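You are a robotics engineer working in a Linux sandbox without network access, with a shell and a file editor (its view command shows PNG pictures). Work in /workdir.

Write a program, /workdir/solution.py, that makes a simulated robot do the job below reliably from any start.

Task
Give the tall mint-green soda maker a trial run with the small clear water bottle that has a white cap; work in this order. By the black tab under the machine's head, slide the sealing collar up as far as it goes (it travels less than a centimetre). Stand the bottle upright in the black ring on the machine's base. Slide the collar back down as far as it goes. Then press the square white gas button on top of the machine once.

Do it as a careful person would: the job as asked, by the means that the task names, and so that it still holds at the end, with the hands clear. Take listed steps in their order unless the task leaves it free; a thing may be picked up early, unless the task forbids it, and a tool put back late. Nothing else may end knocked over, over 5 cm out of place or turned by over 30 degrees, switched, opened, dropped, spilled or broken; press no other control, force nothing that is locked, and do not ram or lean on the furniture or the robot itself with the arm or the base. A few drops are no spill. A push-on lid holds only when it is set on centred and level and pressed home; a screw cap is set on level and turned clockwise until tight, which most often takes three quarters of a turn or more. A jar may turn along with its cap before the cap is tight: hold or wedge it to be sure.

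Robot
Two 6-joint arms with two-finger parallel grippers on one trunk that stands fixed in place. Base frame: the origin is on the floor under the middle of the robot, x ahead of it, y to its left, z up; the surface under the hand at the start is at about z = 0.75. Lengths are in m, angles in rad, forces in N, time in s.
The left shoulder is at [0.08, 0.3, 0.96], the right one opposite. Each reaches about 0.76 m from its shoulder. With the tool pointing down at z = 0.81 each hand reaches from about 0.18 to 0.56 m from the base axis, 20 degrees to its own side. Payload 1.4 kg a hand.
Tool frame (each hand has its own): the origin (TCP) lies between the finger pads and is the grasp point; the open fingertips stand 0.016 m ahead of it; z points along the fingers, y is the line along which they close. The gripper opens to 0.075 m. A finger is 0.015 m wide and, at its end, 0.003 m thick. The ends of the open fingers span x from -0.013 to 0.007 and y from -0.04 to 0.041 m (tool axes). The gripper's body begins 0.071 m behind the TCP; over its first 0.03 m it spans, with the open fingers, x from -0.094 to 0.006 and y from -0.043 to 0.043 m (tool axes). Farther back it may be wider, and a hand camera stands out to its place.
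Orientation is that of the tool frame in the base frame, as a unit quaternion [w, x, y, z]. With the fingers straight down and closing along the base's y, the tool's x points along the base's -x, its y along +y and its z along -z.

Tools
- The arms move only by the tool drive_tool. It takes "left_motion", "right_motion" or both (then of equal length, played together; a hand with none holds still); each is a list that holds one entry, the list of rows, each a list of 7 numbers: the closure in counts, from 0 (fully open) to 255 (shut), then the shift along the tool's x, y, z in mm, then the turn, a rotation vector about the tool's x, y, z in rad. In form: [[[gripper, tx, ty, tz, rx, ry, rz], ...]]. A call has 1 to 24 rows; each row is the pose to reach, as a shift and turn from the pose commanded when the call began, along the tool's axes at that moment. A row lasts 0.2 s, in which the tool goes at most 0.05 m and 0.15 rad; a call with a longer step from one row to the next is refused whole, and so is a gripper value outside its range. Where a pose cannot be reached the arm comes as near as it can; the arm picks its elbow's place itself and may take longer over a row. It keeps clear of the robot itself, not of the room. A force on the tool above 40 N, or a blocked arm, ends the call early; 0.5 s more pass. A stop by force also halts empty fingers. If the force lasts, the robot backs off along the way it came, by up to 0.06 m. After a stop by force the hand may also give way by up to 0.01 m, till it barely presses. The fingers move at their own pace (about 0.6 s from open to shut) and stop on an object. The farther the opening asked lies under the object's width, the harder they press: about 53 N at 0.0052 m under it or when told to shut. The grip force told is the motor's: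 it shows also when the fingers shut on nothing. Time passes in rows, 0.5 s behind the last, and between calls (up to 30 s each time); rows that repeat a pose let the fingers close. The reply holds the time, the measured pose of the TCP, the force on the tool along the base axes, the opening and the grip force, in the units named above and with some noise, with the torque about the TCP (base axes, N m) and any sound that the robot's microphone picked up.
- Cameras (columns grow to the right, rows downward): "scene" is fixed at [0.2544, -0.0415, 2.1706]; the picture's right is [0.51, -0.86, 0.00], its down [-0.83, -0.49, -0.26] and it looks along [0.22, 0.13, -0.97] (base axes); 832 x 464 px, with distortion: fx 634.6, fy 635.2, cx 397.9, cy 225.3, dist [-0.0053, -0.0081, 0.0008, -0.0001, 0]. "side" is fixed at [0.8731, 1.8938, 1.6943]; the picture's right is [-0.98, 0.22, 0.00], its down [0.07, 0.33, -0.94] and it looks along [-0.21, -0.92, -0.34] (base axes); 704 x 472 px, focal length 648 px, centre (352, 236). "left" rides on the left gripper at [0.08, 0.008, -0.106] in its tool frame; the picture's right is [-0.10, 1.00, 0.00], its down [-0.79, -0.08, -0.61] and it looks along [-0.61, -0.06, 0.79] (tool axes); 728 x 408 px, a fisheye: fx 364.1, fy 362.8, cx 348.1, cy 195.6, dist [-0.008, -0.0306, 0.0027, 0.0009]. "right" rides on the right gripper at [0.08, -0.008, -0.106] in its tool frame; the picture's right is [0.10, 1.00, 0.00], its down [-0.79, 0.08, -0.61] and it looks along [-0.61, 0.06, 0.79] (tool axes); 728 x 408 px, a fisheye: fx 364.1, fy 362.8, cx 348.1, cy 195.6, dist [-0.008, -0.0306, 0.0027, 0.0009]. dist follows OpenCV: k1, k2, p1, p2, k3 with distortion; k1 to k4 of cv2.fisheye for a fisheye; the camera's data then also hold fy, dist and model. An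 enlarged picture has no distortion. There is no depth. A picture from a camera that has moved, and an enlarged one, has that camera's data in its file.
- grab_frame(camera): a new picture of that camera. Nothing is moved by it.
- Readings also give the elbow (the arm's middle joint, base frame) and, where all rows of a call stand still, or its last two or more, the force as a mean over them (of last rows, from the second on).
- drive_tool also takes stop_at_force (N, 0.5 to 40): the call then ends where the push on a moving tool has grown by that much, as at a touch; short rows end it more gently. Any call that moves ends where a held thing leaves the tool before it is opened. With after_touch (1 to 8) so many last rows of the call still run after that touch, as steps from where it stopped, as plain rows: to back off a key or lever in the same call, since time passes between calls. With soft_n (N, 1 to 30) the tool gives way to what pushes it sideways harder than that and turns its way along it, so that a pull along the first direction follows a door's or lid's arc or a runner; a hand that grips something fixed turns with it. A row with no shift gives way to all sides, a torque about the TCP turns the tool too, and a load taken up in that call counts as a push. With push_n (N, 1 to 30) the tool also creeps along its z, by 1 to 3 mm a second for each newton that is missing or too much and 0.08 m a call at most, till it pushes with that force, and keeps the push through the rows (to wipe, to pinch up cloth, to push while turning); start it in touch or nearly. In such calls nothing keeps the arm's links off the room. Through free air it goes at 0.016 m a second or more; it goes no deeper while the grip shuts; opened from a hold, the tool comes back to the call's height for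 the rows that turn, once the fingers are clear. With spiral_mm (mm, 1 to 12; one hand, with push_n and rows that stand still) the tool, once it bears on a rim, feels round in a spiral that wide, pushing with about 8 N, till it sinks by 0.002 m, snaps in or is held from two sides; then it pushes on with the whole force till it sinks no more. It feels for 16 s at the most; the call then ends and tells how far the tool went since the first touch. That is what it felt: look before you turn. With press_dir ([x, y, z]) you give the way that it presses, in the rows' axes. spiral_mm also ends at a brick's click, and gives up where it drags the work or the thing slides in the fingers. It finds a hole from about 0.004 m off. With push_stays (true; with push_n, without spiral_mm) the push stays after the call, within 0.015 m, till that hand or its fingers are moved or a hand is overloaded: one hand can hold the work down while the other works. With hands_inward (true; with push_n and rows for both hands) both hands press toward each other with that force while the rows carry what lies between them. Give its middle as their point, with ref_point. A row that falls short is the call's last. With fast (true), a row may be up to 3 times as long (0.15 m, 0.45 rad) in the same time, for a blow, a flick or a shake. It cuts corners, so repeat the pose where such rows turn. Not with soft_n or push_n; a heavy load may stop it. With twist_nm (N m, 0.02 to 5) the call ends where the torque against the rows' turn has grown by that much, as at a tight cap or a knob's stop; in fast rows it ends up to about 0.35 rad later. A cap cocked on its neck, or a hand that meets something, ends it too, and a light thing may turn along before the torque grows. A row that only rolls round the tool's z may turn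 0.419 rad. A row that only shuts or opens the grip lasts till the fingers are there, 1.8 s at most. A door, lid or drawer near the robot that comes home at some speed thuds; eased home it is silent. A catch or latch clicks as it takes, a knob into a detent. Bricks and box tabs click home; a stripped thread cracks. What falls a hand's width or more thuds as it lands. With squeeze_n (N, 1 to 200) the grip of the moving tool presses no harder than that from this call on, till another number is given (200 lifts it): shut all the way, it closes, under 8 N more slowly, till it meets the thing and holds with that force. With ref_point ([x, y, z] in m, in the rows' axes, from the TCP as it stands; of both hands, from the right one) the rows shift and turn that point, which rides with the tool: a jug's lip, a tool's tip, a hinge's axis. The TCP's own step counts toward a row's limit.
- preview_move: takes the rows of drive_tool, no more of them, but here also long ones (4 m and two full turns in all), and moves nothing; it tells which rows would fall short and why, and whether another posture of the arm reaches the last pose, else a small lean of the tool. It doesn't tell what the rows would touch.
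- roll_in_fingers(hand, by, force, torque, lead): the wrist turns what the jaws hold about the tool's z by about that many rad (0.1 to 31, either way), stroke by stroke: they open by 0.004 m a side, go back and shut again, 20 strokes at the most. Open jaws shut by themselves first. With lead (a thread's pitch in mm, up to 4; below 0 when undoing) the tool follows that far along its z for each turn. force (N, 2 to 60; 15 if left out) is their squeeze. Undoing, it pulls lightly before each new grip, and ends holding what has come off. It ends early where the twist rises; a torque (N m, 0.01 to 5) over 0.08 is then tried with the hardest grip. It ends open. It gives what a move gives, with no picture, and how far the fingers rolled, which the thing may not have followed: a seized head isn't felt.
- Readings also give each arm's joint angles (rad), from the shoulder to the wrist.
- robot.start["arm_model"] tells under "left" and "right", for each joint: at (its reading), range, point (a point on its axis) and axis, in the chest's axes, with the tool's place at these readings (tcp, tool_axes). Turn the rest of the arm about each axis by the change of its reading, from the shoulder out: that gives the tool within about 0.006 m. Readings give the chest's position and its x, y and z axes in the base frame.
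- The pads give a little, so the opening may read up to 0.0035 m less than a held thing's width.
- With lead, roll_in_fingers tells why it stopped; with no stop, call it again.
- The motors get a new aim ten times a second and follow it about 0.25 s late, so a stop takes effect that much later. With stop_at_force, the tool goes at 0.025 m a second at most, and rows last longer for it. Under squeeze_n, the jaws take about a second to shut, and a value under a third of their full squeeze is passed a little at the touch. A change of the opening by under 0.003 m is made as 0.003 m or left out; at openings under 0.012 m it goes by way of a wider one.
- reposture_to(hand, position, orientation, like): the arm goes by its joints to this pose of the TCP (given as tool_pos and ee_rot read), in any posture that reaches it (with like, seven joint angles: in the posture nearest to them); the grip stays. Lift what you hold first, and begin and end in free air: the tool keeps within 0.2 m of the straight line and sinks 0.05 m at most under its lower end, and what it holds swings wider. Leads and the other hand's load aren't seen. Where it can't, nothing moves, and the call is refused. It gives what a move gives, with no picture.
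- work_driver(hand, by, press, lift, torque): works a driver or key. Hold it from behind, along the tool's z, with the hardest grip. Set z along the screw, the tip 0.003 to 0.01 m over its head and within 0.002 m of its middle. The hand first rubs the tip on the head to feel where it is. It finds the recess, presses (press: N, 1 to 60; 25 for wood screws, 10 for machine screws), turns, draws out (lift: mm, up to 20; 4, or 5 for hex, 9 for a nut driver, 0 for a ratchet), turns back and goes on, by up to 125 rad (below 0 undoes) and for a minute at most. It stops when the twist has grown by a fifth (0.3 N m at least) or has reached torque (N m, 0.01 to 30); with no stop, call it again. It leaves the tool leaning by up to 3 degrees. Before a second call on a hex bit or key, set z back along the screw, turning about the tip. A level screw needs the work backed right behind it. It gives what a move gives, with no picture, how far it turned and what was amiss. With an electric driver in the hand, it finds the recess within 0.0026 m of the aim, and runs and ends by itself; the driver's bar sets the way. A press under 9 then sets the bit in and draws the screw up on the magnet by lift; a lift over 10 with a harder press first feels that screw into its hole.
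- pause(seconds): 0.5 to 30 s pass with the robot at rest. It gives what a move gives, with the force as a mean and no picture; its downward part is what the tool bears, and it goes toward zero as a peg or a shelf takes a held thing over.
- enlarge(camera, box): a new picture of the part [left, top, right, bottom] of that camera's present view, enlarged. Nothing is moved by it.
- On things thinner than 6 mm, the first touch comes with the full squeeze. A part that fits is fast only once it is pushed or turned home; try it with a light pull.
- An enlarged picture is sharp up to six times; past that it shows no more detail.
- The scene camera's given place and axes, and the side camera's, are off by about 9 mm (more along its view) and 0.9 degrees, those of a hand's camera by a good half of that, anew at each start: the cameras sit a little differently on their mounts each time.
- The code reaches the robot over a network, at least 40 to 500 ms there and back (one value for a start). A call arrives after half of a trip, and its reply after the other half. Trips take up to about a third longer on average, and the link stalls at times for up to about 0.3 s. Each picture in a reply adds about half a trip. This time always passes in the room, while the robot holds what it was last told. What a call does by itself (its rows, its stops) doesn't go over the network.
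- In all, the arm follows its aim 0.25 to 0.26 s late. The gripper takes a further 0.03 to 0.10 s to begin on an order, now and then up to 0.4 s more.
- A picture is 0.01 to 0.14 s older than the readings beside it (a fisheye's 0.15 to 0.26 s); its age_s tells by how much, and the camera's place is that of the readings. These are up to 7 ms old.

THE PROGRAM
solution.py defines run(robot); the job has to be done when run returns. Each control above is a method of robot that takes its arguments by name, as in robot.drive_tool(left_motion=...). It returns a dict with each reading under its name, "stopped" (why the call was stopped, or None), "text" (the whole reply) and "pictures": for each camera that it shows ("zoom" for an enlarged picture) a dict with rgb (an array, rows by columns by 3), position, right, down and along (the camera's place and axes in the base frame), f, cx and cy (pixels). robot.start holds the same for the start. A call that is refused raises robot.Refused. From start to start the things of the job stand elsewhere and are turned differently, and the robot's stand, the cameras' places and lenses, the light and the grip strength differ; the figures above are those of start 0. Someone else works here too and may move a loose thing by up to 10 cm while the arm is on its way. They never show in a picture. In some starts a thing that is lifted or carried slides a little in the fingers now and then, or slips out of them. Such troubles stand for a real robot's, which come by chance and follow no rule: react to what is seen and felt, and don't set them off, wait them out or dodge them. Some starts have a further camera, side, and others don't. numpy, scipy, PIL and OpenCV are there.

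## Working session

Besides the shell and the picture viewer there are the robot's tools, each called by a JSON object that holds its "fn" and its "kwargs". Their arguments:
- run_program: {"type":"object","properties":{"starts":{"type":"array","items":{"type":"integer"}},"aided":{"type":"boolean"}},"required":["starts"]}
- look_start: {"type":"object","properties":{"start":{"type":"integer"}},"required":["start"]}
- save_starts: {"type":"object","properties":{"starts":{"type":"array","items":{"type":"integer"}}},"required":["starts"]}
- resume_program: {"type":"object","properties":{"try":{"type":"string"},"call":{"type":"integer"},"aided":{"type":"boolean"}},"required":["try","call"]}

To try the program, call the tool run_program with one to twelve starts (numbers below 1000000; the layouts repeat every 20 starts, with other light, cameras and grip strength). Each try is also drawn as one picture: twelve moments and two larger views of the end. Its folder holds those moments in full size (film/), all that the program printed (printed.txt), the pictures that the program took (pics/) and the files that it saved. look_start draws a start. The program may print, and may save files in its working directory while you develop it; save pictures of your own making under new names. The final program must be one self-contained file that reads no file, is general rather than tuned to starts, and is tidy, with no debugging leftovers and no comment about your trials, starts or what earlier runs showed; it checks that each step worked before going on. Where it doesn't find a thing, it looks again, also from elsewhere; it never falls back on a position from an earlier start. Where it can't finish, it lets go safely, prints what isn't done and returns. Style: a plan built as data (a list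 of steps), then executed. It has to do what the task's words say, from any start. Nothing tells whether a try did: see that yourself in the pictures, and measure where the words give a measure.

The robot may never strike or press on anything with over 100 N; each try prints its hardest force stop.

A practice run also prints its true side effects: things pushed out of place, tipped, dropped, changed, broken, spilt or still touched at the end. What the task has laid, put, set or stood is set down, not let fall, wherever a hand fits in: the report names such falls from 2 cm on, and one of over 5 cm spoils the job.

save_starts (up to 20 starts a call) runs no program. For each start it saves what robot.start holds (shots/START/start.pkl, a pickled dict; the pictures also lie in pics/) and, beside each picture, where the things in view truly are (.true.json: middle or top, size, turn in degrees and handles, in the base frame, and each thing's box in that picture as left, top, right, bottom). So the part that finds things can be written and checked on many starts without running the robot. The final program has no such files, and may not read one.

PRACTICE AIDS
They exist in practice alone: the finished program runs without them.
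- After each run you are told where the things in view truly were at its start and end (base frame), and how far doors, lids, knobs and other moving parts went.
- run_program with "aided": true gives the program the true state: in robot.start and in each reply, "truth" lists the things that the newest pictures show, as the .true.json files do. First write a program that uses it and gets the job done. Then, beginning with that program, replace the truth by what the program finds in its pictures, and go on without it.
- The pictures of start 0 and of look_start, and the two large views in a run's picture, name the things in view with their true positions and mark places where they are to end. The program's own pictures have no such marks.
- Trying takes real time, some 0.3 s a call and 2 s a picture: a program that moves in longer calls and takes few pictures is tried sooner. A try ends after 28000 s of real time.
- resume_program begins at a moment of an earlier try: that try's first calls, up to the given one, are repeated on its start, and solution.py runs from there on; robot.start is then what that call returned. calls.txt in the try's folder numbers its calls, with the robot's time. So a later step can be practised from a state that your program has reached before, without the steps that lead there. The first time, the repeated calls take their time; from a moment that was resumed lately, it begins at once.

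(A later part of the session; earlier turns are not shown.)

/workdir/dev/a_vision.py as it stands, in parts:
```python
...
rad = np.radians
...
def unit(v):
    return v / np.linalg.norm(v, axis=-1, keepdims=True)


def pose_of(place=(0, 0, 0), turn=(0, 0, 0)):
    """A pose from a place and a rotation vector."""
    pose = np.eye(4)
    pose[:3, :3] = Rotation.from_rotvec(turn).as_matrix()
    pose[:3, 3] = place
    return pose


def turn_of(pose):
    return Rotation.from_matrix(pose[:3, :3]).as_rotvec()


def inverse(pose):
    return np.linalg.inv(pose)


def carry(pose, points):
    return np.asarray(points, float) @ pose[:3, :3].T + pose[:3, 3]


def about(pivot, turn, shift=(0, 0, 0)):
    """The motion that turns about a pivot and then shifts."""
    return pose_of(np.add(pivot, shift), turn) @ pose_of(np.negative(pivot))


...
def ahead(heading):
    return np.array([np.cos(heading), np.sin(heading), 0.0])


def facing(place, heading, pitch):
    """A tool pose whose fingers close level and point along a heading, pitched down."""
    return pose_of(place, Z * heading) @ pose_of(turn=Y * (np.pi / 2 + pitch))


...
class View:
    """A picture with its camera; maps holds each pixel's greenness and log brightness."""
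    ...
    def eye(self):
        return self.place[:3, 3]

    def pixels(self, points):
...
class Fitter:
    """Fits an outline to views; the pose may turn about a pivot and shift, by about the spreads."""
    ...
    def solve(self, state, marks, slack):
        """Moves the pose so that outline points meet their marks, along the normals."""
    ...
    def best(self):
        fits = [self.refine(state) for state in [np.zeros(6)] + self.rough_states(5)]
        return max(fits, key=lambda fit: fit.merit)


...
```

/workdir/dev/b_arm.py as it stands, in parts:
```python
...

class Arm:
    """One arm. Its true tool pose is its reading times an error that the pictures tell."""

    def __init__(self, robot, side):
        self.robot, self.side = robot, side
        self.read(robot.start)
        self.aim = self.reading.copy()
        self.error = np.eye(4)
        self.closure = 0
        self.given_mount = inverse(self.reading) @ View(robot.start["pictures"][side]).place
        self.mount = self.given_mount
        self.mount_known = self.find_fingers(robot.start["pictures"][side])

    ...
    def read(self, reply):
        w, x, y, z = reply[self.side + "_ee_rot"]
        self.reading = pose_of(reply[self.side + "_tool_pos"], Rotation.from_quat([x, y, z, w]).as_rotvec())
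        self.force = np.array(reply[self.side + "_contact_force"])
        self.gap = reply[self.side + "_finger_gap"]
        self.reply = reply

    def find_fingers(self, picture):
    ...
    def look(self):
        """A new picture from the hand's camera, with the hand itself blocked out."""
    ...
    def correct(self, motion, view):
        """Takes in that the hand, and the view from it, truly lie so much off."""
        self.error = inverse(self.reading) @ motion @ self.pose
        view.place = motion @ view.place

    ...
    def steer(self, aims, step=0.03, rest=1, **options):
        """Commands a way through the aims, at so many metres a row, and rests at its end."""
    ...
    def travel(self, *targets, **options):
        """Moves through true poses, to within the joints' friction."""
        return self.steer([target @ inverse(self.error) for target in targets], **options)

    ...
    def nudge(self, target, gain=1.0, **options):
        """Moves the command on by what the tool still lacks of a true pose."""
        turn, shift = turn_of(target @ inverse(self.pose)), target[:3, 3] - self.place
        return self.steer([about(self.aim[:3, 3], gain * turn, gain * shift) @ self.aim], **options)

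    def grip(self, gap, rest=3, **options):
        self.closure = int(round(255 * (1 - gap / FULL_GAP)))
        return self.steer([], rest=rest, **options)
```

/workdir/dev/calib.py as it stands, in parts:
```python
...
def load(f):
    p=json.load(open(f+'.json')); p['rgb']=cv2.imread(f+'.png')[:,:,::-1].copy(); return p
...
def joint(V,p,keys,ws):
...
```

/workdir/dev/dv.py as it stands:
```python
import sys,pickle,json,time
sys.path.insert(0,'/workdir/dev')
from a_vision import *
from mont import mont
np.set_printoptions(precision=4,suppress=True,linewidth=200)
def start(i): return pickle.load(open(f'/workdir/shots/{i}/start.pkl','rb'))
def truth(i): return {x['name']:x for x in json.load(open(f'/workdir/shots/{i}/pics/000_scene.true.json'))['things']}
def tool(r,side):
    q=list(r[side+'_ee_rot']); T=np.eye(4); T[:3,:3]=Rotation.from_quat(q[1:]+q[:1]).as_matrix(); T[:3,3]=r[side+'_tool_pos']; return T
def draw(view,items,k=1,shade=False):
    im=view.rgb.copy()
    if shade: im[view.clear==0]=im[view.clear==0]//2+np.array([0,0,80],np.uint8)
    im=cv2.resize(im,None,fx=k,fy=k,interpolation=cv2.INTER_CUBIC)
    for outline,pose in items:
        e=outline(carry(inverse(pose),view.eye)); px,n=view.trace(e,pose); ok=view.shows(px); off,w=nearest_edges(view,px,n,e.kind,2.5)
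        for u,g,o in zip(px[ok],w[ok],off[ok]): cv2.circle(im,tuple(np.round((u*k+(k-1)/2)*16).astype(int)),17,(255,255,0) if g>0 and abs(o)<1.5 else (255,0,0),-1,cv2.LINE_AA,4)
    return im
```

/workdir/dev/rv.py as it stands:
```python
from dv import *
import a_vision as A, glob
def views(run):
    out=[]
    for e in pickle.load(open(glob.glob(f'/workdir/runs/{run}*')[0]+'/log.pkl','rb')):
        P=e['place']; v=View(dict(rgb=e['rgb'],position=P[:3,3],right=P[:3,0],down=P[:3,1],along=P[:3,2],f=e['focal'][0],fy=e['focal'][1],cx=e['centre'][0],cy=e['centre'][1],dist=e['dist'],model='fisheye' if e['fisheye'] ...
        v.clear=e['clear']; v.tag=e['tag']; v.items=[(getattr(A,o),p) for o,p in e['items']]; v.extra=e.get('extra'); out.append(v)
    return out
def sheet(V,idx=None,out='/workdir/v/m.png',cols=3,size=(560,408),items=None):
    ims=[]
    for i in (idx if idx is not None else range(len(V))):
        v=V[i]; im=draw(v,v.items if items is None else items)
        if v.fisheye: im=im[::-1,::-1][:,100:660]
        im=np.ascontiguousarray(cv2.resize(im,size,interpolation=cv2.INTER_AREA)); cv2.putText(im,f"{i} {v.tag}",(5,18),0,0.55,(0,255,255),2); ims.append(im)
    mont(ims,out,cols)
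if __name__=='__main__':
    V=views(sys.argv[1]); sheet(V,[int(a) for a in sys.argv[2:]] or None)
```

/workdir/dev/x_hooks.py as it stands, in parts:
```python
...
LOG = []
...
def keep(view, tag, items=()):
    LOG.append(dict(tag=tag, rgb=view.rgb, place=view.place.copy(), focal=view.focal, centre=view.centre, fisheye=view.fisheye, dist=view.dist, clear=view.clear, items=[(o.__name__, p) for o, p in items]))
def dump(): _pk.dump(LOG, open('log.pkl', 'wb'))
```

```bash
cd /workdir/dev; python - <<'E'
s=open('b_arm.py').read()
s=s.replace('''class Arm:
    """One arm.''','''class Joints:
    """An arm's chain of turning joints, from the robot's model of it."""

    STIFFNESS = np.array([80.0, 80.0, 80.0, 40.0, 10.0, 10.0])

    def __init__(self, start, side):
        model, chest = start["arm_model"][side], pose_of(start["chest position"])
        chest[:3, :3] = np.transpose(start["chest axes"])
        self.used = np.ptp(model["range"], axis=1) > 0
        self.home, self.limits = np.array(model["at"])[self.used], np.array(model["range"])[self.used]
        self.points = carry(chest, model["point"])[self.used]
        self.axes = unit(np.array(model["axis"])[self.used]) @ chest[:3, :3].T
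        tool = pose_of(model["tcp"])
        tool[:3, :3] = Rotation.from_matrix(np.transpose(model["tool_axes"])).as_matrix()
        self.tool = chest @ tool

    def forward(self, angles):
        """The tool's pose at some angles, and its shift and turn for a turn of each joint."""
        motion, points, axes = np.eye(4), [], []
        for point, axis, turn in zip(self.points, self.axes, angles - self.home):
            points.append(carry(motion, point))
            axes.append(motion[:3, :3] @ axis)
            motion = motion @ about(point, axis * turn)
        pose = motion @ self.tool
        return pose, np.hstack([np.cross(axes, pose[:3, 3] - points), axes]).T

    def margin(self, target):
        """How far the joints stay from their limits at a pose; below 0 if it is out of reach."""
        angles, weights = self.home, np.repeat([1.0, 0.2], 3)
        for _ in range(30):
            pose, slope = self.forward(angles)
            miss = np.r_[target[:3, 3] - pose[:3, 3], turn_of(target @ inverse(pose))] * weights
            if np.linalg.norm(miss) < 2e-4:
                return np.minimum(angles - self.limits[:, 0], self.limits[:, 1] - angles).min()
            slope = slope * weights[:, None]
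            step = np.linalg.solve(slope.T @ slope + 1e-5 * np.eye(6), slope.T @ miss)
            angles = np.clip(angles + step * min(1, 0.5 / np.abs(step).max()), *self.limits.T)
        return -np.linalg.norm(miss)

    def spring(self, angles, force):
        """The motion by which the command must lead the tool for it to push with a force."""
        pose, slope = self.forward(angles)
        return self.forward(angles + force @ slope[:3] / self.STIFFNESS)[0] @ inverse(pose)


class Arm:
    """One arm.''')
s=s.replace('''        self.robot, self.side = robot, side
        self.read''','''        self.robot, self.side = robot, side
        self.joints = Joints(robot.start, side)
        self.read''')
s=s.replace('''        self.gap = reply[self.side + "_finger_gap"]
''','''        self.gap = reply[self.side + "_finger_gap"]
        self.angles = np.array(reply[self.side + "_joint angles"])[self.joints.used]
''')
open('b_arm.py','w').write(s)
s=open('x_hooks.py').read()
s=s.replace("def dump(): _pk.dump(LOG, open('log.pkl', 'wb'))","""def dump(): _pk.dump(LOG, open('log.pkl', 'wb')); _pk.dump(REP, open('rep.pkl', 'wb'))
REP = []
_status = status
def status(a, tag=''):
    _status(a, tag)
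    REP.append(dict(tag=tag, side=a.side, aim=a.aim.copy(), reading=a.reading.copy(), error=a.error.copy(), reply={k: v for k, v in a.reply.items() if k != 'pictures'}))
def now(a, name): return {t['name']: t for t in a.reply['truth']}.get(name)""")
open('x_hooks.py','w').write(s)
E
cat > e4.py <<'E'
def run(robot):
    T = {t['name']: t for t in robot.start['truth']}
    M = pose_of(T['soda maker stand']['top'])
    L = Arm(robot, 'left')
    def locate(a, tag, turn=rad(3), shift=0.008):
        v = a.look(); f = Fitter([v], machine_outline, M, a.place, turn, shift).best()
        a.correct(M @ inverse(f.pose), v); keep(v, tag, [(machine_outline, M), (collar_outline, M)])
        print('  ', tag, 'share %.2f hits %.0f' % (f.share, f.hits), 'err', a.error[:3, 3] * 1000, np.degrees(turn_of(a.error)).round(2), 'rel', carry(inverse(M), a.place))
    L.travel(M @ facing((-0.21, 0.04, 0.24), rad(-10), rad(48))); status(L); locate(L, 'far')
    L.travel(M @ facing((-0.125, 0, 0.236), 0, rad(22))); status(L); locate(L, 'near', rad(1.5), 0.004)
    tgt = M @ facing((-0.10, 0, 0.236), 0, rad(22))
    for k in range(2): L.nudge(tgt); status(L, 'nudge')
    locate(L, 'near', rad(1.5), 0.004)
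    tgt = M @ facing((-0.066, 0, 0.238), 0, rad(22))
    for k in range(3): L.nudge(tgt, step=0.015); status(L, 'nudge')
    locate(L, 'at', rad(1), 0.003)
    L.grip(0.0, rest=6, squeeze_n=45); status(L, 'grip')
    def ramp(sign, done):
        hold, q = L.reading.copy(), L.angles.copy()
        extra = 0
        for f in np.arange(2, 26, 1.5):
            L.steer([L.joints.spring(q, sign * f * Z) @ hold], step=0.01, rest=3); status(L, 'push %.1f' % (sign * f))
            c, m = now(L, 'soda maker sealing collar'), now(L, 'soda maker')
            extra += done(c['now'])
            if m['tilt'] > 1 or extra > 2 or abs(L.reading[2, 3] - hold[2, 3]) > 0.02: break
        locate(L, 'end', rad(1), 0.003)
        L.steer([L.reading.copy()], step=0.01, rest=2); status(L, 'relax')
    ramp(1, lambda n: n < 0.0005)
    L.grip(0.075); status(L, 'open'); locate(L, 'open', rad(1), 0.003)
    robot.pause(seconds=10); L.travel(M @ facing((-0.125, 0, 0.236), 0, rad(22))); status(L); locate(L, 'near', rad(1.5), 0.004)
    tgt = M @ facing((-0.066, 0, 0.245), 0, rad(22))
    for k in range(3): L.nudge(tgt, step=0.015); status(L, 'nudge')
    L.grip(0.0, rest=6, squeeze_n=45); status(L, 'grip')
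    ramp(-1, lambda n: n > 0.0073)
    L.grip(0.075); status(L, 'open')
    L.travel(M @ facing((-0.125, 0, 0.236), 0, rad(22))); status(L); locate(L, 'near', rad(1.5), 0.004)
    dump()
E
cat a_vision.py b_arm.py x_hooks.py e4.py > ../solution.py; python -c "
import pickle,sys
sys.path.insert(0,'/workdir'); import solution as S, numpy as np, time
s=pickle.load(open('/workdir/shots/0/start.pkl','rb')); J=S.Joints(s,'left')
t=time.time(); print(J.margin(S.facing((.54,.13,1.0),0,.4)), J.margin(S.facing((.94,.13,1.0),0,.4)), time.time()-t); print(J.spring(np.array([ 0.463,0.199,1.943,-0.148,1.998,0.185]),np.array([0,0,5.])))"
```

```text
1.1157382924364647 -0.187140100274888 0.007350921630859375
[[ 0.9972 -0.0105 -0.0745  0.0838]
 [ 0.0129  0.9994  0.0314 -0.0392]
 [ 0.0741 -0.0323  0.9967 -0.001 ]
 [ 0.      0.      0.      1.    ]]
```

{"fn": "run_program", "kwargs": {"starts": [0], "aided": true}}

```text
start 0: the program ran to its end; ended at 74 s after 48 calls; force stops 0; side effects: none; picture: runs/007_start0/film.png
truly, at the start (base frame, m): soda maker sealing collar middle [0.586, 0.13, 1.002], slid to 0.0075 (shut 0.0, open 0.008); spring water bottle middle [0.606, -0.01, 0.85], turned -125.0 degrees; soda maker stand top [0.6, 0.13, 0.764], turned -90.0 degrees; soda maker gas button middle [0.61, 0.13, 1.088], slid to -0.0 (shut 0.0, open 0.004); red napkin middle [0.45, -0.35, 0.752], its own corners [[0.526, -0.427, 0.751], [0.527, -0.42, 0.752], [0.521, -0.422, 0.753], [0.52, -0.423, 0.754]], 26% lying open; red napkin middle [0.449, 0.551, 0.75], its own corners [[0.605, 0.393, 0.751], [0.607, 0.694, 0.755], [0.303, 0.703, 0.751], [0.301, 0.401, 0.751]], 100% lying open; soda maker middle [0.65, 0.13, 0.922], turned -90.0 degrees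; chewable vitamin tablet middle [0.72, 0.372, 0.757], turned 90.0 degrees; chewable vitamin tablet middle [0.72, 0.4, 0.757], turned 90.0 degrees; little tablet dish middle [0.72, 0.4, 0.756], turned 90.0 degrees; chewable vitamin tablet middle [0.72, 0.428, 0.757], turned 90.0 degrees; sunday pill box lid middle [0.713, 0.536, 0.778], turned to -0.0 degrees (shut 0.0, open 110.0); saturday pill box lid middle [0.713, 0.574, 0.778], turned to -0.0 degrees (shut 0.0, open 110.0)
truly, at the end (base frame, m): soda maker sealing collar middle [0.573, 0.132, 1.002], slid to 0.0075 (shut 0.0, open 0.008); spring water bottle middle [0.606, -0.01, 0.85], turned -125.0 degrees; soda maker stand top [0.587, 0.132, 0.764], turned -90.0 degrees; soda maker gas button middle [0.597, 0.132, 1.089], slid to -0.0 (shut 0.0, open 0.004); red napkin middle [0.45, -0.35, 0.752], its own corners [[0.526, -0.427, 0.751], [0.527, -0.42, 0.752], [0.521, -0.422, 0.753], [0.52, -0.423, 0.754]], 26% lying open; soda maker middle [0.637, 0.132, 0.922], turned -90.0 degrees; chewable vitamin tablet middle [0.72, 0.372, 0.757], turned 90.0 degrees; chewable vitamin tablet middle [0.72, 0.4, 0.757], turned 90.0 degrees; little tablet dish middle [0.72, 0.4, 0.756], turned 90.0 degrees
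truly, parts that move: soda maker sealing collar slides from 0 (shut) to 8 (open) mm: 7.5 at the start, 7.1 to 7.5 on the way, 7.5 at the end; soda maker gas button slides from 0 (shut) to 4 (open) mm: -0 at the start, -0 to -0 on the way, -0 at the end; sunday pill box lid turns from 0 (shut) to 110 (open) degrees: -0 at the start, -0 to -0 on the way, -0 at the end; saturday pill box lid turns from 0 (shut) to 110 (open) degrees: -0 at the start, -0 to -0 on the way, -0 at the end; radio volume knob turns from 0 (shut) to 270 (open) degrees: 0 at the start, 0 to 0 on the way, 0 at the end; radio tuning knob turns from 0 (shut) to 270 (open) degrees: 0 at the start, 0 to 0 on the way, 0 at the end
0.5 -0.5 -0.1] F=[-3.4  1.2 -1. ] gap=0.0745 gf=0.0 collar=7.1 btn=-0.0 M=[0.637, 0.132, 0.922]/-90.0/0 B=[0.606, -0.01, 0.85]/0  
l nudge t=56.5 p=[0.5343 0.1299 1.0087] lag=[-1.3 -1.   0.7] [-0.6 -0.4 -0.2] F=[-2.5  0.8 -0.6] gap=0.0745 gf=0.1 collar=7.1 btn=-0.0 M=[0.637, 0.132, 0.922]/-90.0/0 B=[0.606, -0.01, 0.85]/0  
l grip t=59.5 p=[0.5346 0.1314 1.0087] lag=[-1.   0.4  0.7] [-0.1 -0.2  0.3] F=[-3.1  0.8 -0.9] gap=0.0313 gf=41.7 collar=7.1 btn=-0.0 M=[0.637, 0.132, 0.922]/-90.0/0 B=[0.606, -0.01, 0.85]/0  
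l push -2.0 t=61.1 p=[0.5342 0.1308 1.0085] lag=[ 2.6 -1.  11.7] [-0.7 -1.7  0.1] F=[-0.3  0.6  2.2] gap=0.0313 gf=42.2 collar=7.2 btn=-0.0 M=[0.637, 0.132, 0.922]/-90.0/0 B=[0.606, -0.01, 0.85]/0  
l push -3.5 t=62.6 p=[0.5343 0.1309 1.0081] lag=[ 5.1 -1.4 20.1] [-1.3 -2.9  0.2] F=[-3.7  2.2  3.1] gap=0.0313 gf=42.4 collar=7.2 btn=-0.0 M=[0.637, 0.132, 0.922]/-90.0/0 B=[0.606, -0.01, 0.85]/0  
l push -5.0 t=64.0 p=[0.5344 0.1306 1.0075] lag=[ 7.7 -2.3 28.3] [-1.7 -4.2  0.5] F=[-3.   1.   5.8] gap=0.0313 gf=43.4 collar=7.3 btn=-0.0 M=[0.637, 0.132, 0.922]/-90.0/0 B=[0.606, -0.01, 0.85]/0  
l push -6.5 t=65.4 p=[0.534  0.1304 1.0069] lag=[10.1 -3.2 36.3] [-2.3 -5.6  0.8] F=[-3.8  0.7  6.8] gap=0.0313 gf=43.2 collar=7.5 btn=-0.0 M=[0.637, 0.132, 0.922]/-90.0/0 B=[0.606, -0.01, 0.85]/0  
l push -8.0 t=66.9 p=[0.534  0.1305 1.0065] lag=[13.  -3.8 44.5] [-2.7 -6.9  0.9] F=[-3.9  1.   7.7] gap=0.0313 gf=43.0 collar=7.5 btn=-0.0 M=[0.637, 0.132, 0.922]/-90.0/0 B=[0.606, -0.01, 0.85]/0  
l push -9.5 t=68.3 p=[0.5344 0.1303 1.0061] lag=[16.4 -4.8 52.6] [-3.3 -8.4  1. ] F=[-6.6  2.   9.6] gap=0.0313 gf=43.3 collar=7.5 btn=-0.0 M=[0.637, 0.132, 0.922]/-90.0/0 B=[0.606, -0.01, 0.85]/0  
   end share 0.67 hits 54 err [-9.1475 -3.2968  5.5864] [ 0.69 -1.29  0.02] rel [-0.0657 -0.0002  0.2444]
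l relax t=70.8 p=[0.5342 0.1293 1.0108] lag=[-0.1 -0.5  2.4] [-0.2 -0.4  0.2] F=[-4.   2.3  0.5] gap=0.0313 gf=42.6 collar=7.5 btn=-0.0 M=[0.637, 0.132, 0.922]/-90.0/0 B=[0.606, -0.01, 0.85]/0  
l open t=72.3 p=[0.5342 0.1293 1.0108] lag=[-0.1 -0.5  2.4] [-0.2 -0.4  0.2] F=[-1.9  1.4  0.2] gap=0.0751 gf=0.0 collar=7.5 btn=-0.0 M=[0.637, 0.132, 0.922]/-90.0/0 B=[0.606, -0.01, 0.85]/0  
l  t=73.5 p=[0.4781 0.1285 0.9984] lag=[ 3.1 -1.5 -1.5] [0.3 0.2 0.1] F=[-0.5  1.   0.6] gap=0.0751 gf=0.0 collar=7.5 btn=-0.0 M=[0.637, 0.132, 0.922]/-90.0/0 B=[0.606, -0.01, 0.85]/0  
   near share 0.62 hits 89 err [-7.3197 -2.895   6.5683] [ 0.67 -0.83  0.04] rel [-0.1217 -0.001   0.232 ]
```

```bash
cd /workdir/dev; cut -c1-175 ../runs/007_start0/printed.txt | sed -n 9,36p; python rv.py 007 3 4 5 6 7 8
```

```text
l nudge t=9.6 p=[0.534  0.1298 1.0026] lag=[-2.4 -1.   2.2] [-0.1 -0.1  0.1] F=[ 0.1 -0.4  1.4] gap=0.0751 gf=0.1 collar=7.5 btn=-0.0 M=[0.65, 0.13, 0.922]/-90.0/0 B=[0.606, -
l nudge t=10.7 p=[0.5343 0.1299 1.0019] lag=[-2.1 -1.1  2.1] [-0.1  0.1  0.1] F=[-2.7  0.5  0.8] gap=0.0751 gf=0.2 collar=7.5 btn=-0.0 M=[0.65, 0.13, 0.922]/-90.0/0 B=[0.606, 
   at share 0.68 hits 82 err [-1.9508 -2.3032 -5.5518] [ 0.91 -0.81  0.23] rel [-0.0654  0.0002  0.2373]
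l grip t=14.2 p=[0.5348 0.13   1.0014] lag=[-2.  -1.1  2.1] [-0.1  0.1  0.1] F=[-2.1  1.3 -0.4] gap=0.0316 gf=43.0 collar=7.5 btn=-0.0 M=[0.65, 0.13, 0.922]/-90.0/0 B=[0.606, 
l push 2.0 t=15.8 p=[0.5348 0.13   1.0019] lag=[ -2.8   0.4 -11.8] [ 0.5  1.6 -0.3] F=[-1.7  0.2 -2.2] gap=0.0316 gf=43.4 collar=7.5 btn=-0.0 M=[0.65, 0.13, 0.922]/-90.0/0 B=[
l push 3.5 t=17.2 p=[0.5347 0.1298 1.0022] lag=[ -4.8   0.5 -20.9] [ 1.1  2.9 -0.5] F=[-1.3  1.  -4.3] gap=0.0316 gf=42.7 collar=7.5 btn=-0.0 M=[0.65, 0.13, 0.922]/-90.0/0 B=[
l push 5.0 t=18.7 p=[0.5348 0.1303 1.0026] lag=[ -6.4   1.1 -29.9] [ 1.7  4.4 -0.6] F=[-0.1  0.6 -7. ] gap=0.0316 gf=43.7 collar=7.5 btn=-0.0 M=[0.65, 0.13, 0.922]/-90.0/0 B=[
l push 6.5 t=20.1 p=[0.5344 0.1306 1.0032] lag=[ -8.3   1.5 -38.7] [ 2.2  5.8 -0.8] F=[-0.6  0.1 -5.9] gap=0.0316 gf=42.7 collar=7.5 btn=-0.0 M=[0.65, 0.13, 0.922]/-90.0/0 B=[
l push 8.0 t=21.6 p=[0.5345 0.1307 1.0036] lag=[ -9.6   1.6 -47.8] [ 2.7  7.1 -1. ] F=[ 1.   0.3 -8.6] gap=0.0316 gf=42.2 collar=7.4 btn=-0.0 M=[0.65, 0.13, 0.922]/-90.0/0 B=[
l push 9.5 t=23.0 p=[0.5339 0.1292 1.0039] lag=[-11.4  -0.  -57.1] [ 3.2  8.4 -1.2] F=[ 1.3  0.  -8.9] gap=0.0316 gf=42.2 collar=7.4 btn=-0.0 M=[0.65, 0.13, 0.922]/-90.0/0 B=[
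l push 11.0 t=24.4 p=[0.5333 0.1298 1.0043] lag=[-13.1   0.4 -66.3] [ 3.8 10.1 -1.5] F=[ 4.1 -2.2 -9.1] gap=0.0316 gf=42.2 collar=7.4 btn=-0.0 M=[0.649, 0.13, 0.922]/-90.0/0 B
l push 12.5 t=25.8 p=[0.5331 0.1295 1.0047] lag=[-14.1  -0.2 -75.5] [ 4.3 11.5 -1.7] F=[  2.8   0.  -10.9] gap=0.0316 gf=42.5 collar=7.3 btn=-0.0 M=[0.649, 0.13, 0.922]/-90.0/
l push 14.0 t=27.3 p=[0.5329 0.1295 1.0052] lag=[-15.   -0.6 -84.8] [ 4.9 13.  -1.9] F=[  2.9   0.1 -11.2] gap=0.0316 gf=42.4 collar=7.3 btn=-0.0 M=[0.648, 0.13, 0.922]/-90.0/
l push 15.5 t=28.7 p=[0.5318 0.1299 1.0058] lag=[-16.5  -0.6 -93.9] [ 5.5 14.4 -2.1] F=[  5.4  -2.3 -12.8] gap=0.0316 gf=42.2 collar=7.3 btn=-0.0 M=[0.647, 0.13, 0.922]/-90.0/
l push 17.0 t=30.1 p=[0.5312 0.13   1.0064] lag=[ -17.4   -1.1 -103. ] [ 6.1 15.9 -2.5] F=[  2.9   0.  -14.7] gap=0.0313 gf=42.5 collar=7.2 btn=-0.0 M=[0.646, 0.131, 0.922]/-9
l push 18.5 t=31.6 p=[0.531  0.131  1.0077] lag=[ -17.7   -0.7 -111.5] [ 6.7 17.3 -2.7] F=[  3.7  -1.2 -14.6] gap=0.0316 gf=42.2 collar=7.2 btn=-0.0 M=[0.645, 0.131, 0.923]/-9
l push 20.0 t=33.0 p=[0.5293 0.1314 1.0106] lag=[ -19.3   -1.1 -118.3] [ 7.3 18.8 -2.8] F=[  5.1  -1.5 -13.9] gap=0.0316 gf=42.3 collar=7.1 btn=-0.0 M=[0.643, 0.132, 0.924]/-9
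l push 21.5 t=34.4 p=[0.5289 0.1326 1.0129] lag=[ -19.4   -0.7 -125.8] [ 7.9 19.9 -3. ] F=[  2.2  -1.7 -15.4] gap=0.0316 gf=42.5 collar=7.1 btn=-0.0 M=[0.641, 0.132, 0.925]/-9
   end share 0.49 hits 47 err [ 0.5197 -4.547  -1.2679] [1.01 0.07 0.78] rel [-0.0683  0.0002  0.2443]
l relax t=38.4 p=[0.5246 0.1301 0.9995] lag=[-7.1 -0.1 -8.9] [ 0.5  2.4 -0.1] F=[-2.7 -0.3  0.5] gap=0.0316 gf=42.9 collar=7.1 btn=-0.0 M=[0.637, 0.132, 0.922]/-90.0/0 B=[0.60
l open t=40.0 p=[0.5276 0.1293 1.0032] lag=[-4.1 -0.9 -5.1] [ 0.3  1.2 -0.1] F=[-1.   0.2 -0.2] gap=0.0745 gf=0.0 collar=7.1 btn=-0.0 M=[0.637, 0.132, 0.922]/-90.0/0 B=[0.606,
   open share 0.48 hits 61 err [-3.3608 -5.1562  1.946 ] [1.   0.08 0.69] rel [-0.0677 -0.001   0.241 ]
l  t=52.4 p=[0.4768 0.1311 0.9972] lag=[ 1.8  1.1 -2.7] [0.5 0.5 0.1] F=[ 3.2 -0.4  0.9] gap=0.0745 gf=0.0 collar=7.1 btn=-0.0 M=[0.637, 0.132, 0.922]/-90.0/0 B=[0.606, -0.01,
   near share 0.62 hits 93 err [-6.7846 -2.7806  6.7031] [ 0.71 -0.92  0.19] rel [-0.118   0.0037  0.2345]
l nudge t=54.4 p=[0.5312 0.1295 1.0126] lag=[-1.4  0.7  0.7] [-0.3 -0.4  0. ] F=[-3.5  0.8 -1.1] gap=0.0745 gf=0.0 collar=7.1 btn=-0.0 M=[0.637, 0.132, 0.922]/-90.0/0 B=[0.606
l nudge t=55.5 p=[0.5339 0.1283 1.0091] lag=[-1.5 -1.   0.9] [-0.5 -0.5 -0.1] F=[-3.4  1.2 -1. ] gap=0.0745 gf=0.0 collar=7.1 btn=-0.0 M=[0.637, 0.132, 0.922]/-90.0/0 B=[0.606
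l nudge t=56.5 p=[0.5343 0.1299 1.0087] lag=[-1.3 -1.   0.7] [-0.6 -0.4 -0.2] F=[-2.5  0.8 -0.6] gap=0.0745 gf=0.1 collar=7.1 btn=-0.0 M=[0.637, 0.132, 0.922]/-90.0/0 B=[0.606
l grip t=59.5 p=[0.5346 0.1314 1.0087] lag=[-1.   0.4  0.7] [-0.1 -0.2  0.3] F=[-3.1  0.8 -0.9] gap=0.0313 gf=41.7 collar=7.1 btn=-0.0 M=[0.637, 0.132, 0.922]/-90.0/0 B=[0.606
```

View /workdir/v/m.png

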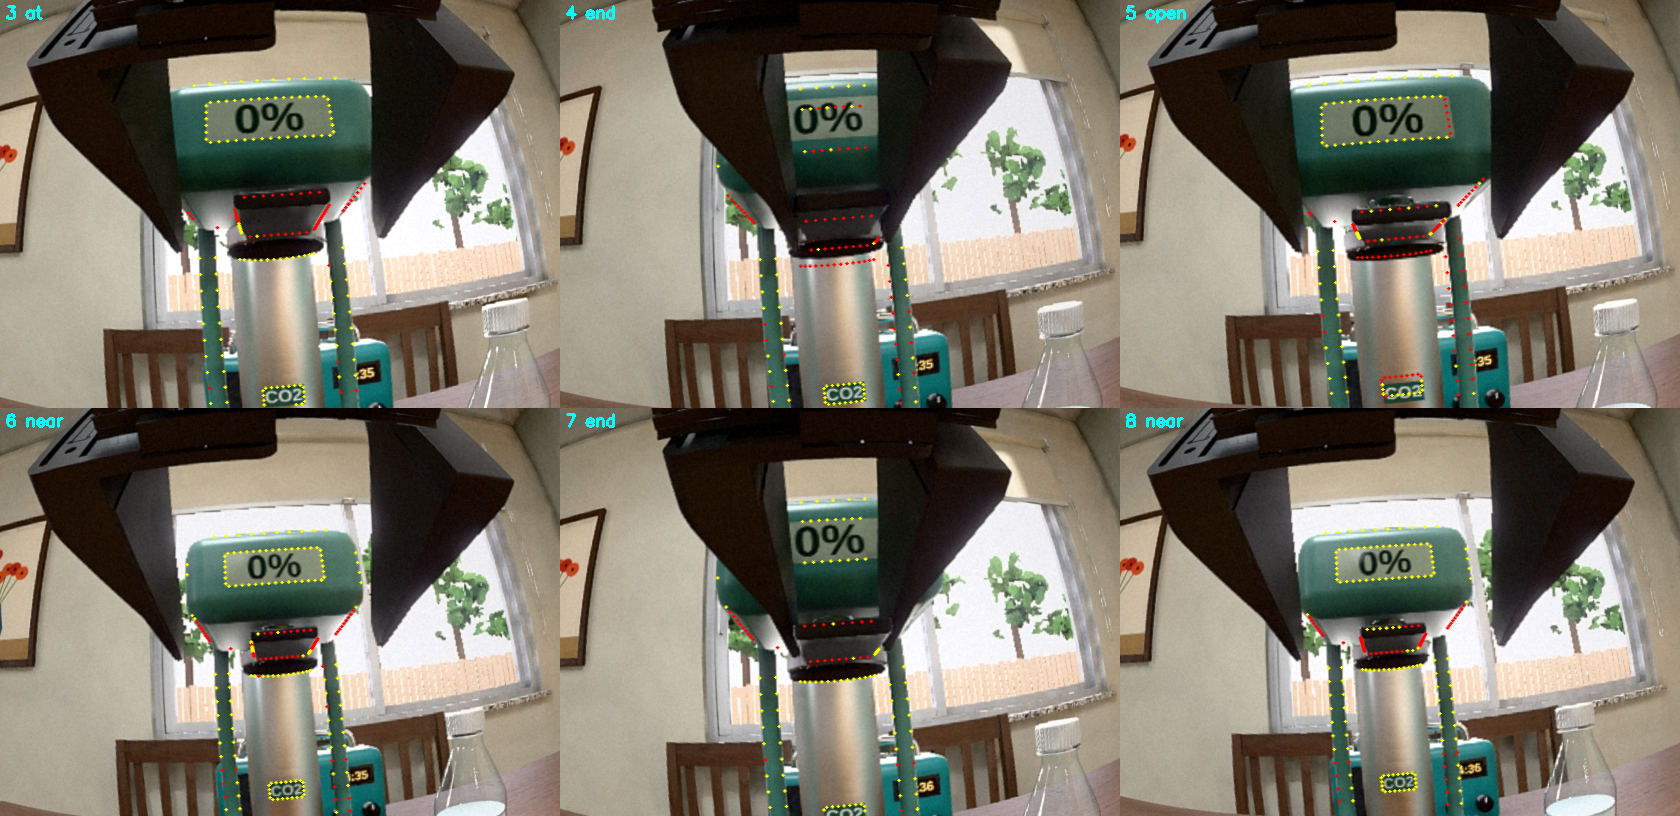

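```bash
cd /workdir/dev; cat a_vision.py b_arm.py > lib.py; cat > stiff.py <<'E'
from lib import *
import pickle,sys,glob
np.set_printoptions(precision=3,suppress=True,linewidth=200)
s=pickle.load(open('/workdir/shots/0/start.pkl','rb'))
def ik(J,target,q):
    for _ in range(30):
        pose,slope=J.forward(q); miss=np.r_[target[:3,3]-pose[:3,3],turn_of(target@inverse(pose))]; q=q+np.linalg.solve(slope,miss)*0.7
    return q
if __name__=='__main__':
  for e in pickle.load(open(glob.glob(f'/workdir/runs/{sys.argv[1]}*')[0]+'/rep.pkl','rb')):
    if not e['tag'].startswith(('push','grip','hold')): continue
    side=e['side']; J=Joints(s,side); r=e['reply']; q=np.array(r[side+'_joint angles'])[J.used]
    pose,slope=J.forward(q); qa=ik(J,e['aim']@inverse(e['reading'])@pose,q)
    tau=-slope.T@np.r_[r[side+'_contact_force'],r[side+'_ft_torque']]
    print(side,e['tag'],'dq',qa-q,'tau',tau,'K',(tau/(qa-q)).round(0), 'fk-read',((pose-e['reading'])[:3,3]*1000).round(1))
E
python stiff.py 007
python - <<'E'
import sys; sys.path.insert(0,'/workdir/dev')
from lib import *
import pickle
s=pickle.load(open('/workdir/shots/0/start.pkl','rb')); JL,JR=Joints(s,'left'),Joints(s,'right')
for m in ((.55,.03),(.55,.13),(.65,.03),(.65,.13)):
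    M=pose_of((*m,.764)); print(m)
    for h in (30,45,60):
        print('  R hold h',h,[round(JR.margin(M@facing((-.018,-.02,.012),rad(h),rad(p))),2) for p in (30,35,40,45,50,60)], '  L hold h',-h,[round(JL.margin(M@facing((-.015,.02,.012),rad(-h),rad(p))),2) for p in (40,45,50,60,70)])
    for h in (0,15,30):
        print('  R tab h',h,[round(JR.margin(M@facing((-.066,0,.245),rad(h),rad(p))),2) for p in (0,10,20,30)])
E
```

```text
left grip dq [-0.005  0.007  0.003 -0.014 -0.005 -0.005] tau [ 0.2    0.009 -0.601 -0.303 -0.061 -0.034] K [ -39.    1. -196.   22.   11.    6.] fk-read [-0.4 -0.2 -0.4]
left push 2.0 dq [ 0.    -0.011 -0.012 -0.008  0.006 -0.002] tau [-0.219 -0.901 -1.188 -0.531  0.106 -0.062] K [-751.   84.  102.   69.   18.   33.] fk-read [-0.1 -0.1 -0.5]
left push 3.5 dq [-0.    -0.019 -0.019 -0.016  0.01  -0.002] tau [ 0.271 -1.946 -2.113 -0.955  0.01  -0.07 ] K [-955.  100.  112.   60.    1.   33.] fk-read [-0.3  0.3 -0.2]
left push 5.0 dq [ 0.001 -0.029 -0.021 -0.034  0.014 -0.003] tau [ 0.361 -3.559 -3.247 -1.545  0.005  0.085] K [451. 122. 158.  46.   0. -32.] fk-read [-0.   0.3  0.2]
left push 6.5 dq [ 0.001 -0.036 -0.026 -0.048  0.019 -0.004] tau [-0.152 -2.94  -2.75  -1.291  0.306 -0.017] K [-112.   81.  105.   27.   16.    5.] fk-read [-0.2  0.2 -0.8]
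left push 8.0 dq [ 0.001 -0.045 -0.033 -0.057  0.022 -0.005] tau [ 0.291 -4.294 -3.602 -1.603  0.201  0.04 ] K [200.  95. 111.  28.   9.  -7.] fk-read [ 0.  -0.1 -0.5]
left push 9.5 dq [-0.003 -0.054 -0.039 -0.066  0.022 -0.007] tau [ 0.189 -4.568 -3.76  -1.717  0.281  0.043] K [-70.  84.  98.  26.  13.  -6.] fk-read [ 0.  -0.3  0.7]
left push 11.0 dq [-0.001 -0.062 -0.04  -0.091  0.03  -0.011] tau [-0.373 -4.531 -2.813 -0.982  0.595 -0.207] K [362.  73.  71.  11.  20.  20.] fk-read [ 0.   0.1 -0.3]
left push 12.5 dq [-0.002 -0.07  -0.045 -0.103  0.033 -0.012] tau [ 0.362 -5.591 -4.329 -1.897  0.411  0.028] K [-205.   79.   96.   19.   12.   -2.] fk-read [-0.2 -0.5  0.3]
left push 14.0 dq [-0.001 -0.079 -0.048 -0.12   0.039 -0.014] tau [ 0.416 -5.533 -4.242 -1.735  0.422 -0.066] K [-290.   70.   89.   14.   11.    5.] fk-read [-0.4 -0.4 -0. ]
left push 15.5 dq [-0.002 -0.085 -0.055 -0.134  0.041 -0.014] tau [-0.341 -6.619 -4.393 -1.737  0.874 -0.149] K [153.  78.  79.  13.  21.  11.] fk-read [0.3 0.2 0.1]
left push 17.0 dq [-0.001 -0.092 -0.06  -0.151  0.05  -0.015] tau [ 0.348 -6.958 -5.476 -2.112  0.557 -0.166] K [-322.   76.   91.   14.   11.   11.] fk-read [-0.1 -0.6  0.1]
left push 18.5 dq [ 0.    -0.098 -0.065 -0.166  0.054 -0.014] tau [-0.062 -7.071 -5.278 -2.015  0.722 -0.204] K [-137.   72.   81.   12.   13.   15.] fk-read [-0.1 -0.4 -0.1]
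left push 20.0 dq [-0.001 -0.1   -0.065 -0.193  0.055 -0.017] tau [ 0.018 -6.938 -4.851 -1.826  0.77  -0.21 ] K [-17.  69.  74.   9.  14.  12.] fk-read [-0.  -0.  -0.1]
left push 21.5 dq [ 0.001 -0.103 -0.073 -0.204  0.06  -0.015] tau [-0.582 -7.628 -6.134 -2.564  0.905 -0.143] K [-528.   74.   84.   13.   15.    9.] fk-read [ 0.   0.1 -0.1]
left grip dq [-0.002  0.004 -0.004  0.002 -0.007 -0.004] tau [ 0.069 -0.158 -0.931 -0.476 -0.305  0.024] K [ -35.  -38.  225. -299.   47.   -7.] fk-read [0.2 0.3 0.1]
left push -2.0 dq [-0.001  0.013  0.009  0.011 -0.004  0.001] tau [ 0.169  1.252  1.013  0.526 -0.1   -0.035] K [-258.   98.  119.   48.   28.  -55.] fk-read [ 0.3 -0.2  0.2]
left push -3.5 dq [ 0.001  0.022  0.014  0.021 -0.004  0.002] tau [ 0.268  1.898  0.643  0.227 -0.234  0.014] K [363.  87.  45.  11.  60.   6.] fk-read [ 0.2 -0.3  0.6]
left push -5.0 dq [-0.001  0.028  0.023  0.029 -0.011  0.003] tau [-0.095  3.028  1.955  0.805 -0.184 -0.059] K [153. 106.  87.  28.  17. -23.] fk-read [ 0.1 -0.3 -0.1]
left push -6.5 dq [-0.002  0.038  0.025  0.043 -0.018  0.001] tau [-0.449  3.495  2.23   0.889 -0.065 -0.049] K [201.  92.  89.  21.   4. -35.] fk-read [ 0.5 -0.3  1. ]
left push -8.0 dq [-0.002  0.047  0.031  0.052 -0.021  0.003] tau [-0.225  3.829  2.462  0.929 -0.237 -0.017] K [132.  82.  78.  18.  11.  -5.] fk-read [ 0.3 -0.  -0.4]
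left push -9.5 dq [-0.002  0.055  0.034  0.07  -0.024  0.005] tau [-0.308  5.021  2.826  1.072 -0.313 -0.009] K [204.  91.  82.  15.  13.  -2.] fk-read [0.5 0.3 0.5]
(0.55, 0.03)
  R hold h 30 [np.float64(0.93), np.float64(1.1), np.float64(1.2), np.float64(1.18), np.float64(1.14), np.float64(1.03)]   L hold h -30 [np.float64(1.19), np.float64(1.26), np.float64(1.23), np.float64(1.14), np.float64(0.82)]
  R hold h 45 [np.float64(0.95), np.float64(1.12), np.float64(1.19), np.float64(1.17), np.float64(1.14), np.float64(1.02)]   L hold h -45 [np.float64(1.25), np.float64(1.25), np.float64(1.22), np.float64(1.13), np.float64(0.8)]
  R hold h 60 [np.float64(1.04), np.float64(1.08), np.float64(1.12), np.float64(1.14), np.float64(1.1), np.float64(0.99)]   L hold h -60 [np.float64(1.03), np.float64(1.09), np.float64(1.14), np.float64(1.06), np.float64(0.74)]
  R tab h 0 [np.float64(0.63), np.float64(0.67), np.float64(0.74), np.float64(0.84)]
  R tab h 15 [np.float64(0.64), np.float64(0.99), np.float64(1.04), np.float64(1.1)]
  R tab h 30 [np.float64(0.62), np.float64(0.98), np.float64(1.18), np.float64(1.38)]
(0.55, 0.13)
  R hold h 30 [np.float64(1.02), np.float64(1.02), np.float64(0.99), np.float64(0.95), np.float64(0.87), np.float64(-0.01)]   L hold h -30 [np.float64(1.04), np.float64(1.13), np.float64(1.22), np.float64(1.27), np.float64(0.97)]
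  R hold h 45 [np.float64(1.03), np.float64(1.02), np.float64(1.0), np.float64(0.95), np.float64(0.89), np.float64(-0.01)]   L hold h -45 [np.float64(1.09), np.float64(1.14), np.float64(1.19), np.float64(1.23), np.float64(0.93)]
  R hold h 60 [np.float64(1.01), np.float64(1.0), np.float64(0.97), np.float64(0.92), np.float64(0.82), np.float64(-0.02)]   L hold h -60 [np.float64(0.89), np.float64(0.96), np.float64(1.03), np.float64(1.1), np.float64(0.85)]
  R tab h 0 [np.float64(0.51), np.float64(0.55), np.float64(0.63), np.float64(0.62)]
  R tab h 15 [np.float64(0.79), np.float64(0.85), np.float64(0.91), np.float64(0.98)]
  R tab h 30 [np.float64(0.74), np.float64(1.09), np.float64(1.21), np.float64(1.19)]
(0.65, 0.03)
  R hold h 30 [np.float64(0.95), np.float64(0.93), np.float64(0.89), np.float64(0.82), np.float64(0.5), np.float64(-0.04)]   L hold h -30 [np.float64(0.99), np.float64(0.94), np.float64(0.87), np.float64(-0.1), np.float64(-0.05)]
  R hold h 45 [np.float64(0.93), np.float64(0.91), np.float64(0.86), np.float64(0.74), np.float64(0.3), np.float64(-0.04)]   L hold h -45 [np.float64(0.96), np.float64(0.91), np.float64(0.77), np.float64(-0.02), np.float64(-0.05)]
  R hold h 60 [np.float64(0.86), np.float64(0.83), np.float64(0.74), np.float64(0.44), np.float64(-0.06), np.float64(-0.05)]   L hold h -60 [np.float64(0.87), np.float64(0.76), np.float64(0.48), np.float64(-0.03), np.float64(-0.06)]
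  R tab h 0 [np.float64(0.79), np.float64(0.82), np.float64(0.88), np.float64(0.84)]
  R tab h 15 [np.float64(0.78), np.float64(1.13), np.float64(1.17), np.float64(1.06)]
  R tab h 30 [np.float64(0.76), np.float64(1.1), np.float64(1.41), np.float64(1.13)]
(0.65, 0.13)
  R hold h 30 [np.float64(0.69), np.float64(0.43), np.float64(-0.01), np.float64(-0.04), np.float64(-0.05), np.float64(-0.09)]   L hold h -30 [np.float64(1.09), np.float64(1.06), np.float64(1.02), np.float64(0.75), np.float64(-0.02)]
  R hold h 45 [np.float64(0.68), np.float64(0.38), np.float64(-0.02), np.float64(-0.04), np.float64(-0.05), np.float64(-0.09)]   L hold h -45 [np.float64(1.05), np.float64(1.02), np.float64(0.97), np.float64(0.61), np.float64(-0.03)]
  R hold h 60 [np.float64(0.41), np.float64(-0.13), np.float64(-0.03), np.float64(-0.05), np.float64(-0.06), np.float64(-0.1)]   L hold h -60 [np.float64(0.88), np.float64(0.92), np.float64(0.82), np.float64(-0.0), np.float64(-0.03)]
  R tab h 0 [np.float64(0.66), np.float64(0.69), np.float64(-0.1), np.float64(-0.05)]
  R tab h 15 [np.float64(0.97), np.float64(1.0), np.float64(0.76), np.float64(-0.02)]
  R tab h 30 [np.float64(0.91), np.float64(1.21), np.float64(0.94), np.float64(-0.0)]
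```

```bash
cd /workdir/dev; sed -i 's/80.0, 80.0, 80.0, 40.0, 10.0, 10.0/80.0, 80.0, 80.0, 10.0, 10.0, 10.0/' b_arm.py
cat > e5.py <<'E'
def run(robot):
    T = {t['name']: t for t in robot.start['truth']}
    M = pose_of(T['soda maker stand']['top'])
    L, R = Arm(robot, 'left'), Arm(robot, 'right')
    def locate(a, tag, turn=rad(3), shift=0.008):
        v = a.look(); f = Fitter([v], machine_outline, M, a.place, turn, shift).best()
        a.correct(M @ inverse(f.pose), v); keep(v, a.side[0] + ' ' + tag, [(machine_outline, M), (collar_outline, M)])
        print('  ', tag, 'share %.2f hits %.0f' % (f.share, f.hits), 'err', a.error[:3, 3] * 1000, np.degrees(turn_of(a.error)).round(2), 'rel', carry(inverse(M), a.place))
    def shot(tag):
        for c in ('side', 'scene'):
            if c in robot.start['pictures']:
                v = View(robot.start['pictures'][c]); p = v.pixels(carry(M, [(-0.05, 0, 0.2)]))[0]; w = 110 if c == 'side' else 150
                z = View(robot.enlarge(camera=c, box=[int(p[0] - w), int(max(0, p[1] - w * .73)), int(p[0] + w), int(p[1] + w * .73)])['pictures']['zoom']); keep(z, tag + c)
    h = rad(20); roll = pose_of(turn=-Z * np.pi / 2)
    def tab(back, z=0.238): return M @ facing(np.array((-0.06, 0, z)) - back * ahead(h), h, 0) @ roll
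    R.travel(M @ facing((-0.2, -0.12, 0.26), rad(25), rad(40))); status(R); locate(R, 'far')
    R.travel(tab(0.1)); status(R); locate(R, 'rolled')
    R.nudge(tab(0.06)); status(R); locate(R, 'near', rad(1.5), 0.004)
    hl = rad(-50)
    def hold(back, z): return M @ facing(np.array((-0.012, 0.018, z)) - back * ahead(hl), hl, rad(48))
    L.travel(hold(0.17, 0.15)); status(L); locate(L, 'far')
    L.travel(hold(0.11, 0.05)); status(L); locate(L, 'low', rad(1.5), 0.004)
    L.grip(0.0, squeeze_n=30)
    L.nudge(hold(0.07, 0.028)); status(L); locate(L, 'low', rad(1.5), 0.004)
    L.nudge(hold(0.0, 0.026), step=0.015); status(L); locate(L, 'over', rad(1), 0.003)
    L.nudge(hold(0.0, 0.011), step=0.008); status(L, 'touch')
    hq, hp = L.angles.copy(), L.reading.copy()
    L.steer([L.joints.spring(hq, -5 * Z) @ hp], step=0.015, rest=2); status(L, 'hold 5')
    hq, hp = L.angles.copy(), L.reading.copy()
    shot('hold')
    R.grip(0.036); locate(R, 'near', rad(1), 0.003)
    for k in range(2): R.nudge(tab(0), step=0.015); status(R, 'nudge')
    locate(R, 'at', rad(1), 0.003)
    R.grip(0.0, rest=6, squeeze_n=50); status(R, 'grip')
    def ramp(sign, done):
        hold, q = R.reading.copy(), R.angles.copy()
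        extra = 0
        for f in np.arange(3, 34, 3):
            if sign > 0 and f > 6: L.steer([L.joints.spring(hq, -(f - 2) * Z) @ hp], step=0.015, rest=0); status(L, 'hold %.1f' % (f - 2))
            R.steer([R.joints.spring(q, sign * f * Z) @ hold], step=0.015, rest=2); status(R, 'push %.1f' % (sign * f))
            c, m = now(R, 'soda maker sealing collar'), now(R, 'soda maker')
            extra += done(c['now'])
            if (m and m['tilt'] > 1) or extra > 1 or abs(R.reading[2, 3] - hold[2, 3]) > 0.03 or R.reply['stopped']: break
        locate(R, 'end', rad(1), 0.003); shot('end')
        R.steer([R.reading.copy()], step=0.02, rest=2); status(R, 'relax')
    ramp(1, lambda n: n < 0.0005)
    R.grip(0.02); status(R, 'open'); locate(R, 'open', rad(1), 0.003)
    L.steer([hp], step=0.02); status(L, 'relax')
    L.travel(hold(0, 0.024), hold(0.08, 0.03), hold(0.17, 0.1), step=0.02); status(L)
    R.travel(tab(0.06, 0.245)); R.grip(0.075); status(R); locate(R, 'near', rad(1.5), 0.004)
    R.grip(0.03)
    for k in range(2): R.nudge(tab(0, 0.245), step=0.015); status(R, 'nudge')
    R.grip(0.0, rest=6, squeeze_n=50); status(R, 'grip')
    ramp(-1, lambda n: n > 0.0073)
    R.grip(0.03); status(R, 'open')
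    R.travel(tab(0.06)); R.grip(0.075); status(R); locate(R, 'near', rad(1.5), 0.004)
    dump()
E
cat a_vision.py b_arm.py x_hooks.py e5.py > ../solution.py; python - <<'E'
import pickle
for i in range(20):
    s=pickle.load(open(f'/workdir/shots/{i}/start.pkl','rb')); import json
    T={x['name']:x for x in json.load(open(f'/workdir/shots/{i}/pics/000_scene.true.json'))['things']}
    print(i,'side' in s['pictures'],T['soda maker stand']['top'],T['spring water bottle']['centre'] if 'spring water bottle' in T else None)
E
```

```text
0 True [0.6, 0.13, 0.764] [0.606, -0.01, 0.85]
1 True [0.6, 0.08, 0.764] [0.571, -0.095, 0.85]
2 True [0.65, 0.08, 0.764] [0.775, -0.11, 0.85]
3 True [0.65, 0.13, 0.764] [0.773, -0.056, 0.85]
4 True [0.6, 0.08, 0.764] [0.522, -0.068, 0.85]
5 True [0.55, 0.13, 0.764] [0.477, -0.158, 0.85]
6 True [0.65, 0.08, 0.764] [0.52, -0.092, 0.85]
7 True [0.6, 0.08, 0.764] [0.603, -0.239, 0.85]
8 True [0.65, 0.13, 0.764] [0.702, -0.115, 0.85]
9 True [0.55, 0.13, 0.764] [0.515, -0.041, 0.85]
10 True [0.6, 0.13, 0.764] [0.744, -0.037, 0.85]
11 True [0.6, 0.08, 0.764] [0.622, -0.224, 0.85]
12 True [0.55, 0.08, 0.764] [0.656, -0.094, 0.85]
13 True [0.55, 0.03, 0.764] [0.529, -0.179, 0.85]
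14 True [0.55, 0.13, 0.764] [0.692, -0.069, 0.85]
15 True [0.6, 0.08, 0.764] [0.691, -0.129, 0.85]
16 True [0.6, 0.08, 0.764] [0.497, -0.111, 0.85]
17 True [0.65, 0.13, 0.764] [0.709, -0.084, 0.85]
18 True [0.55, 0.03, 0.764] [0.576, -0.211, 0.85]
19 True [0.6, 0.08, 0.764] [0.746, -0.097, 0.85]
```

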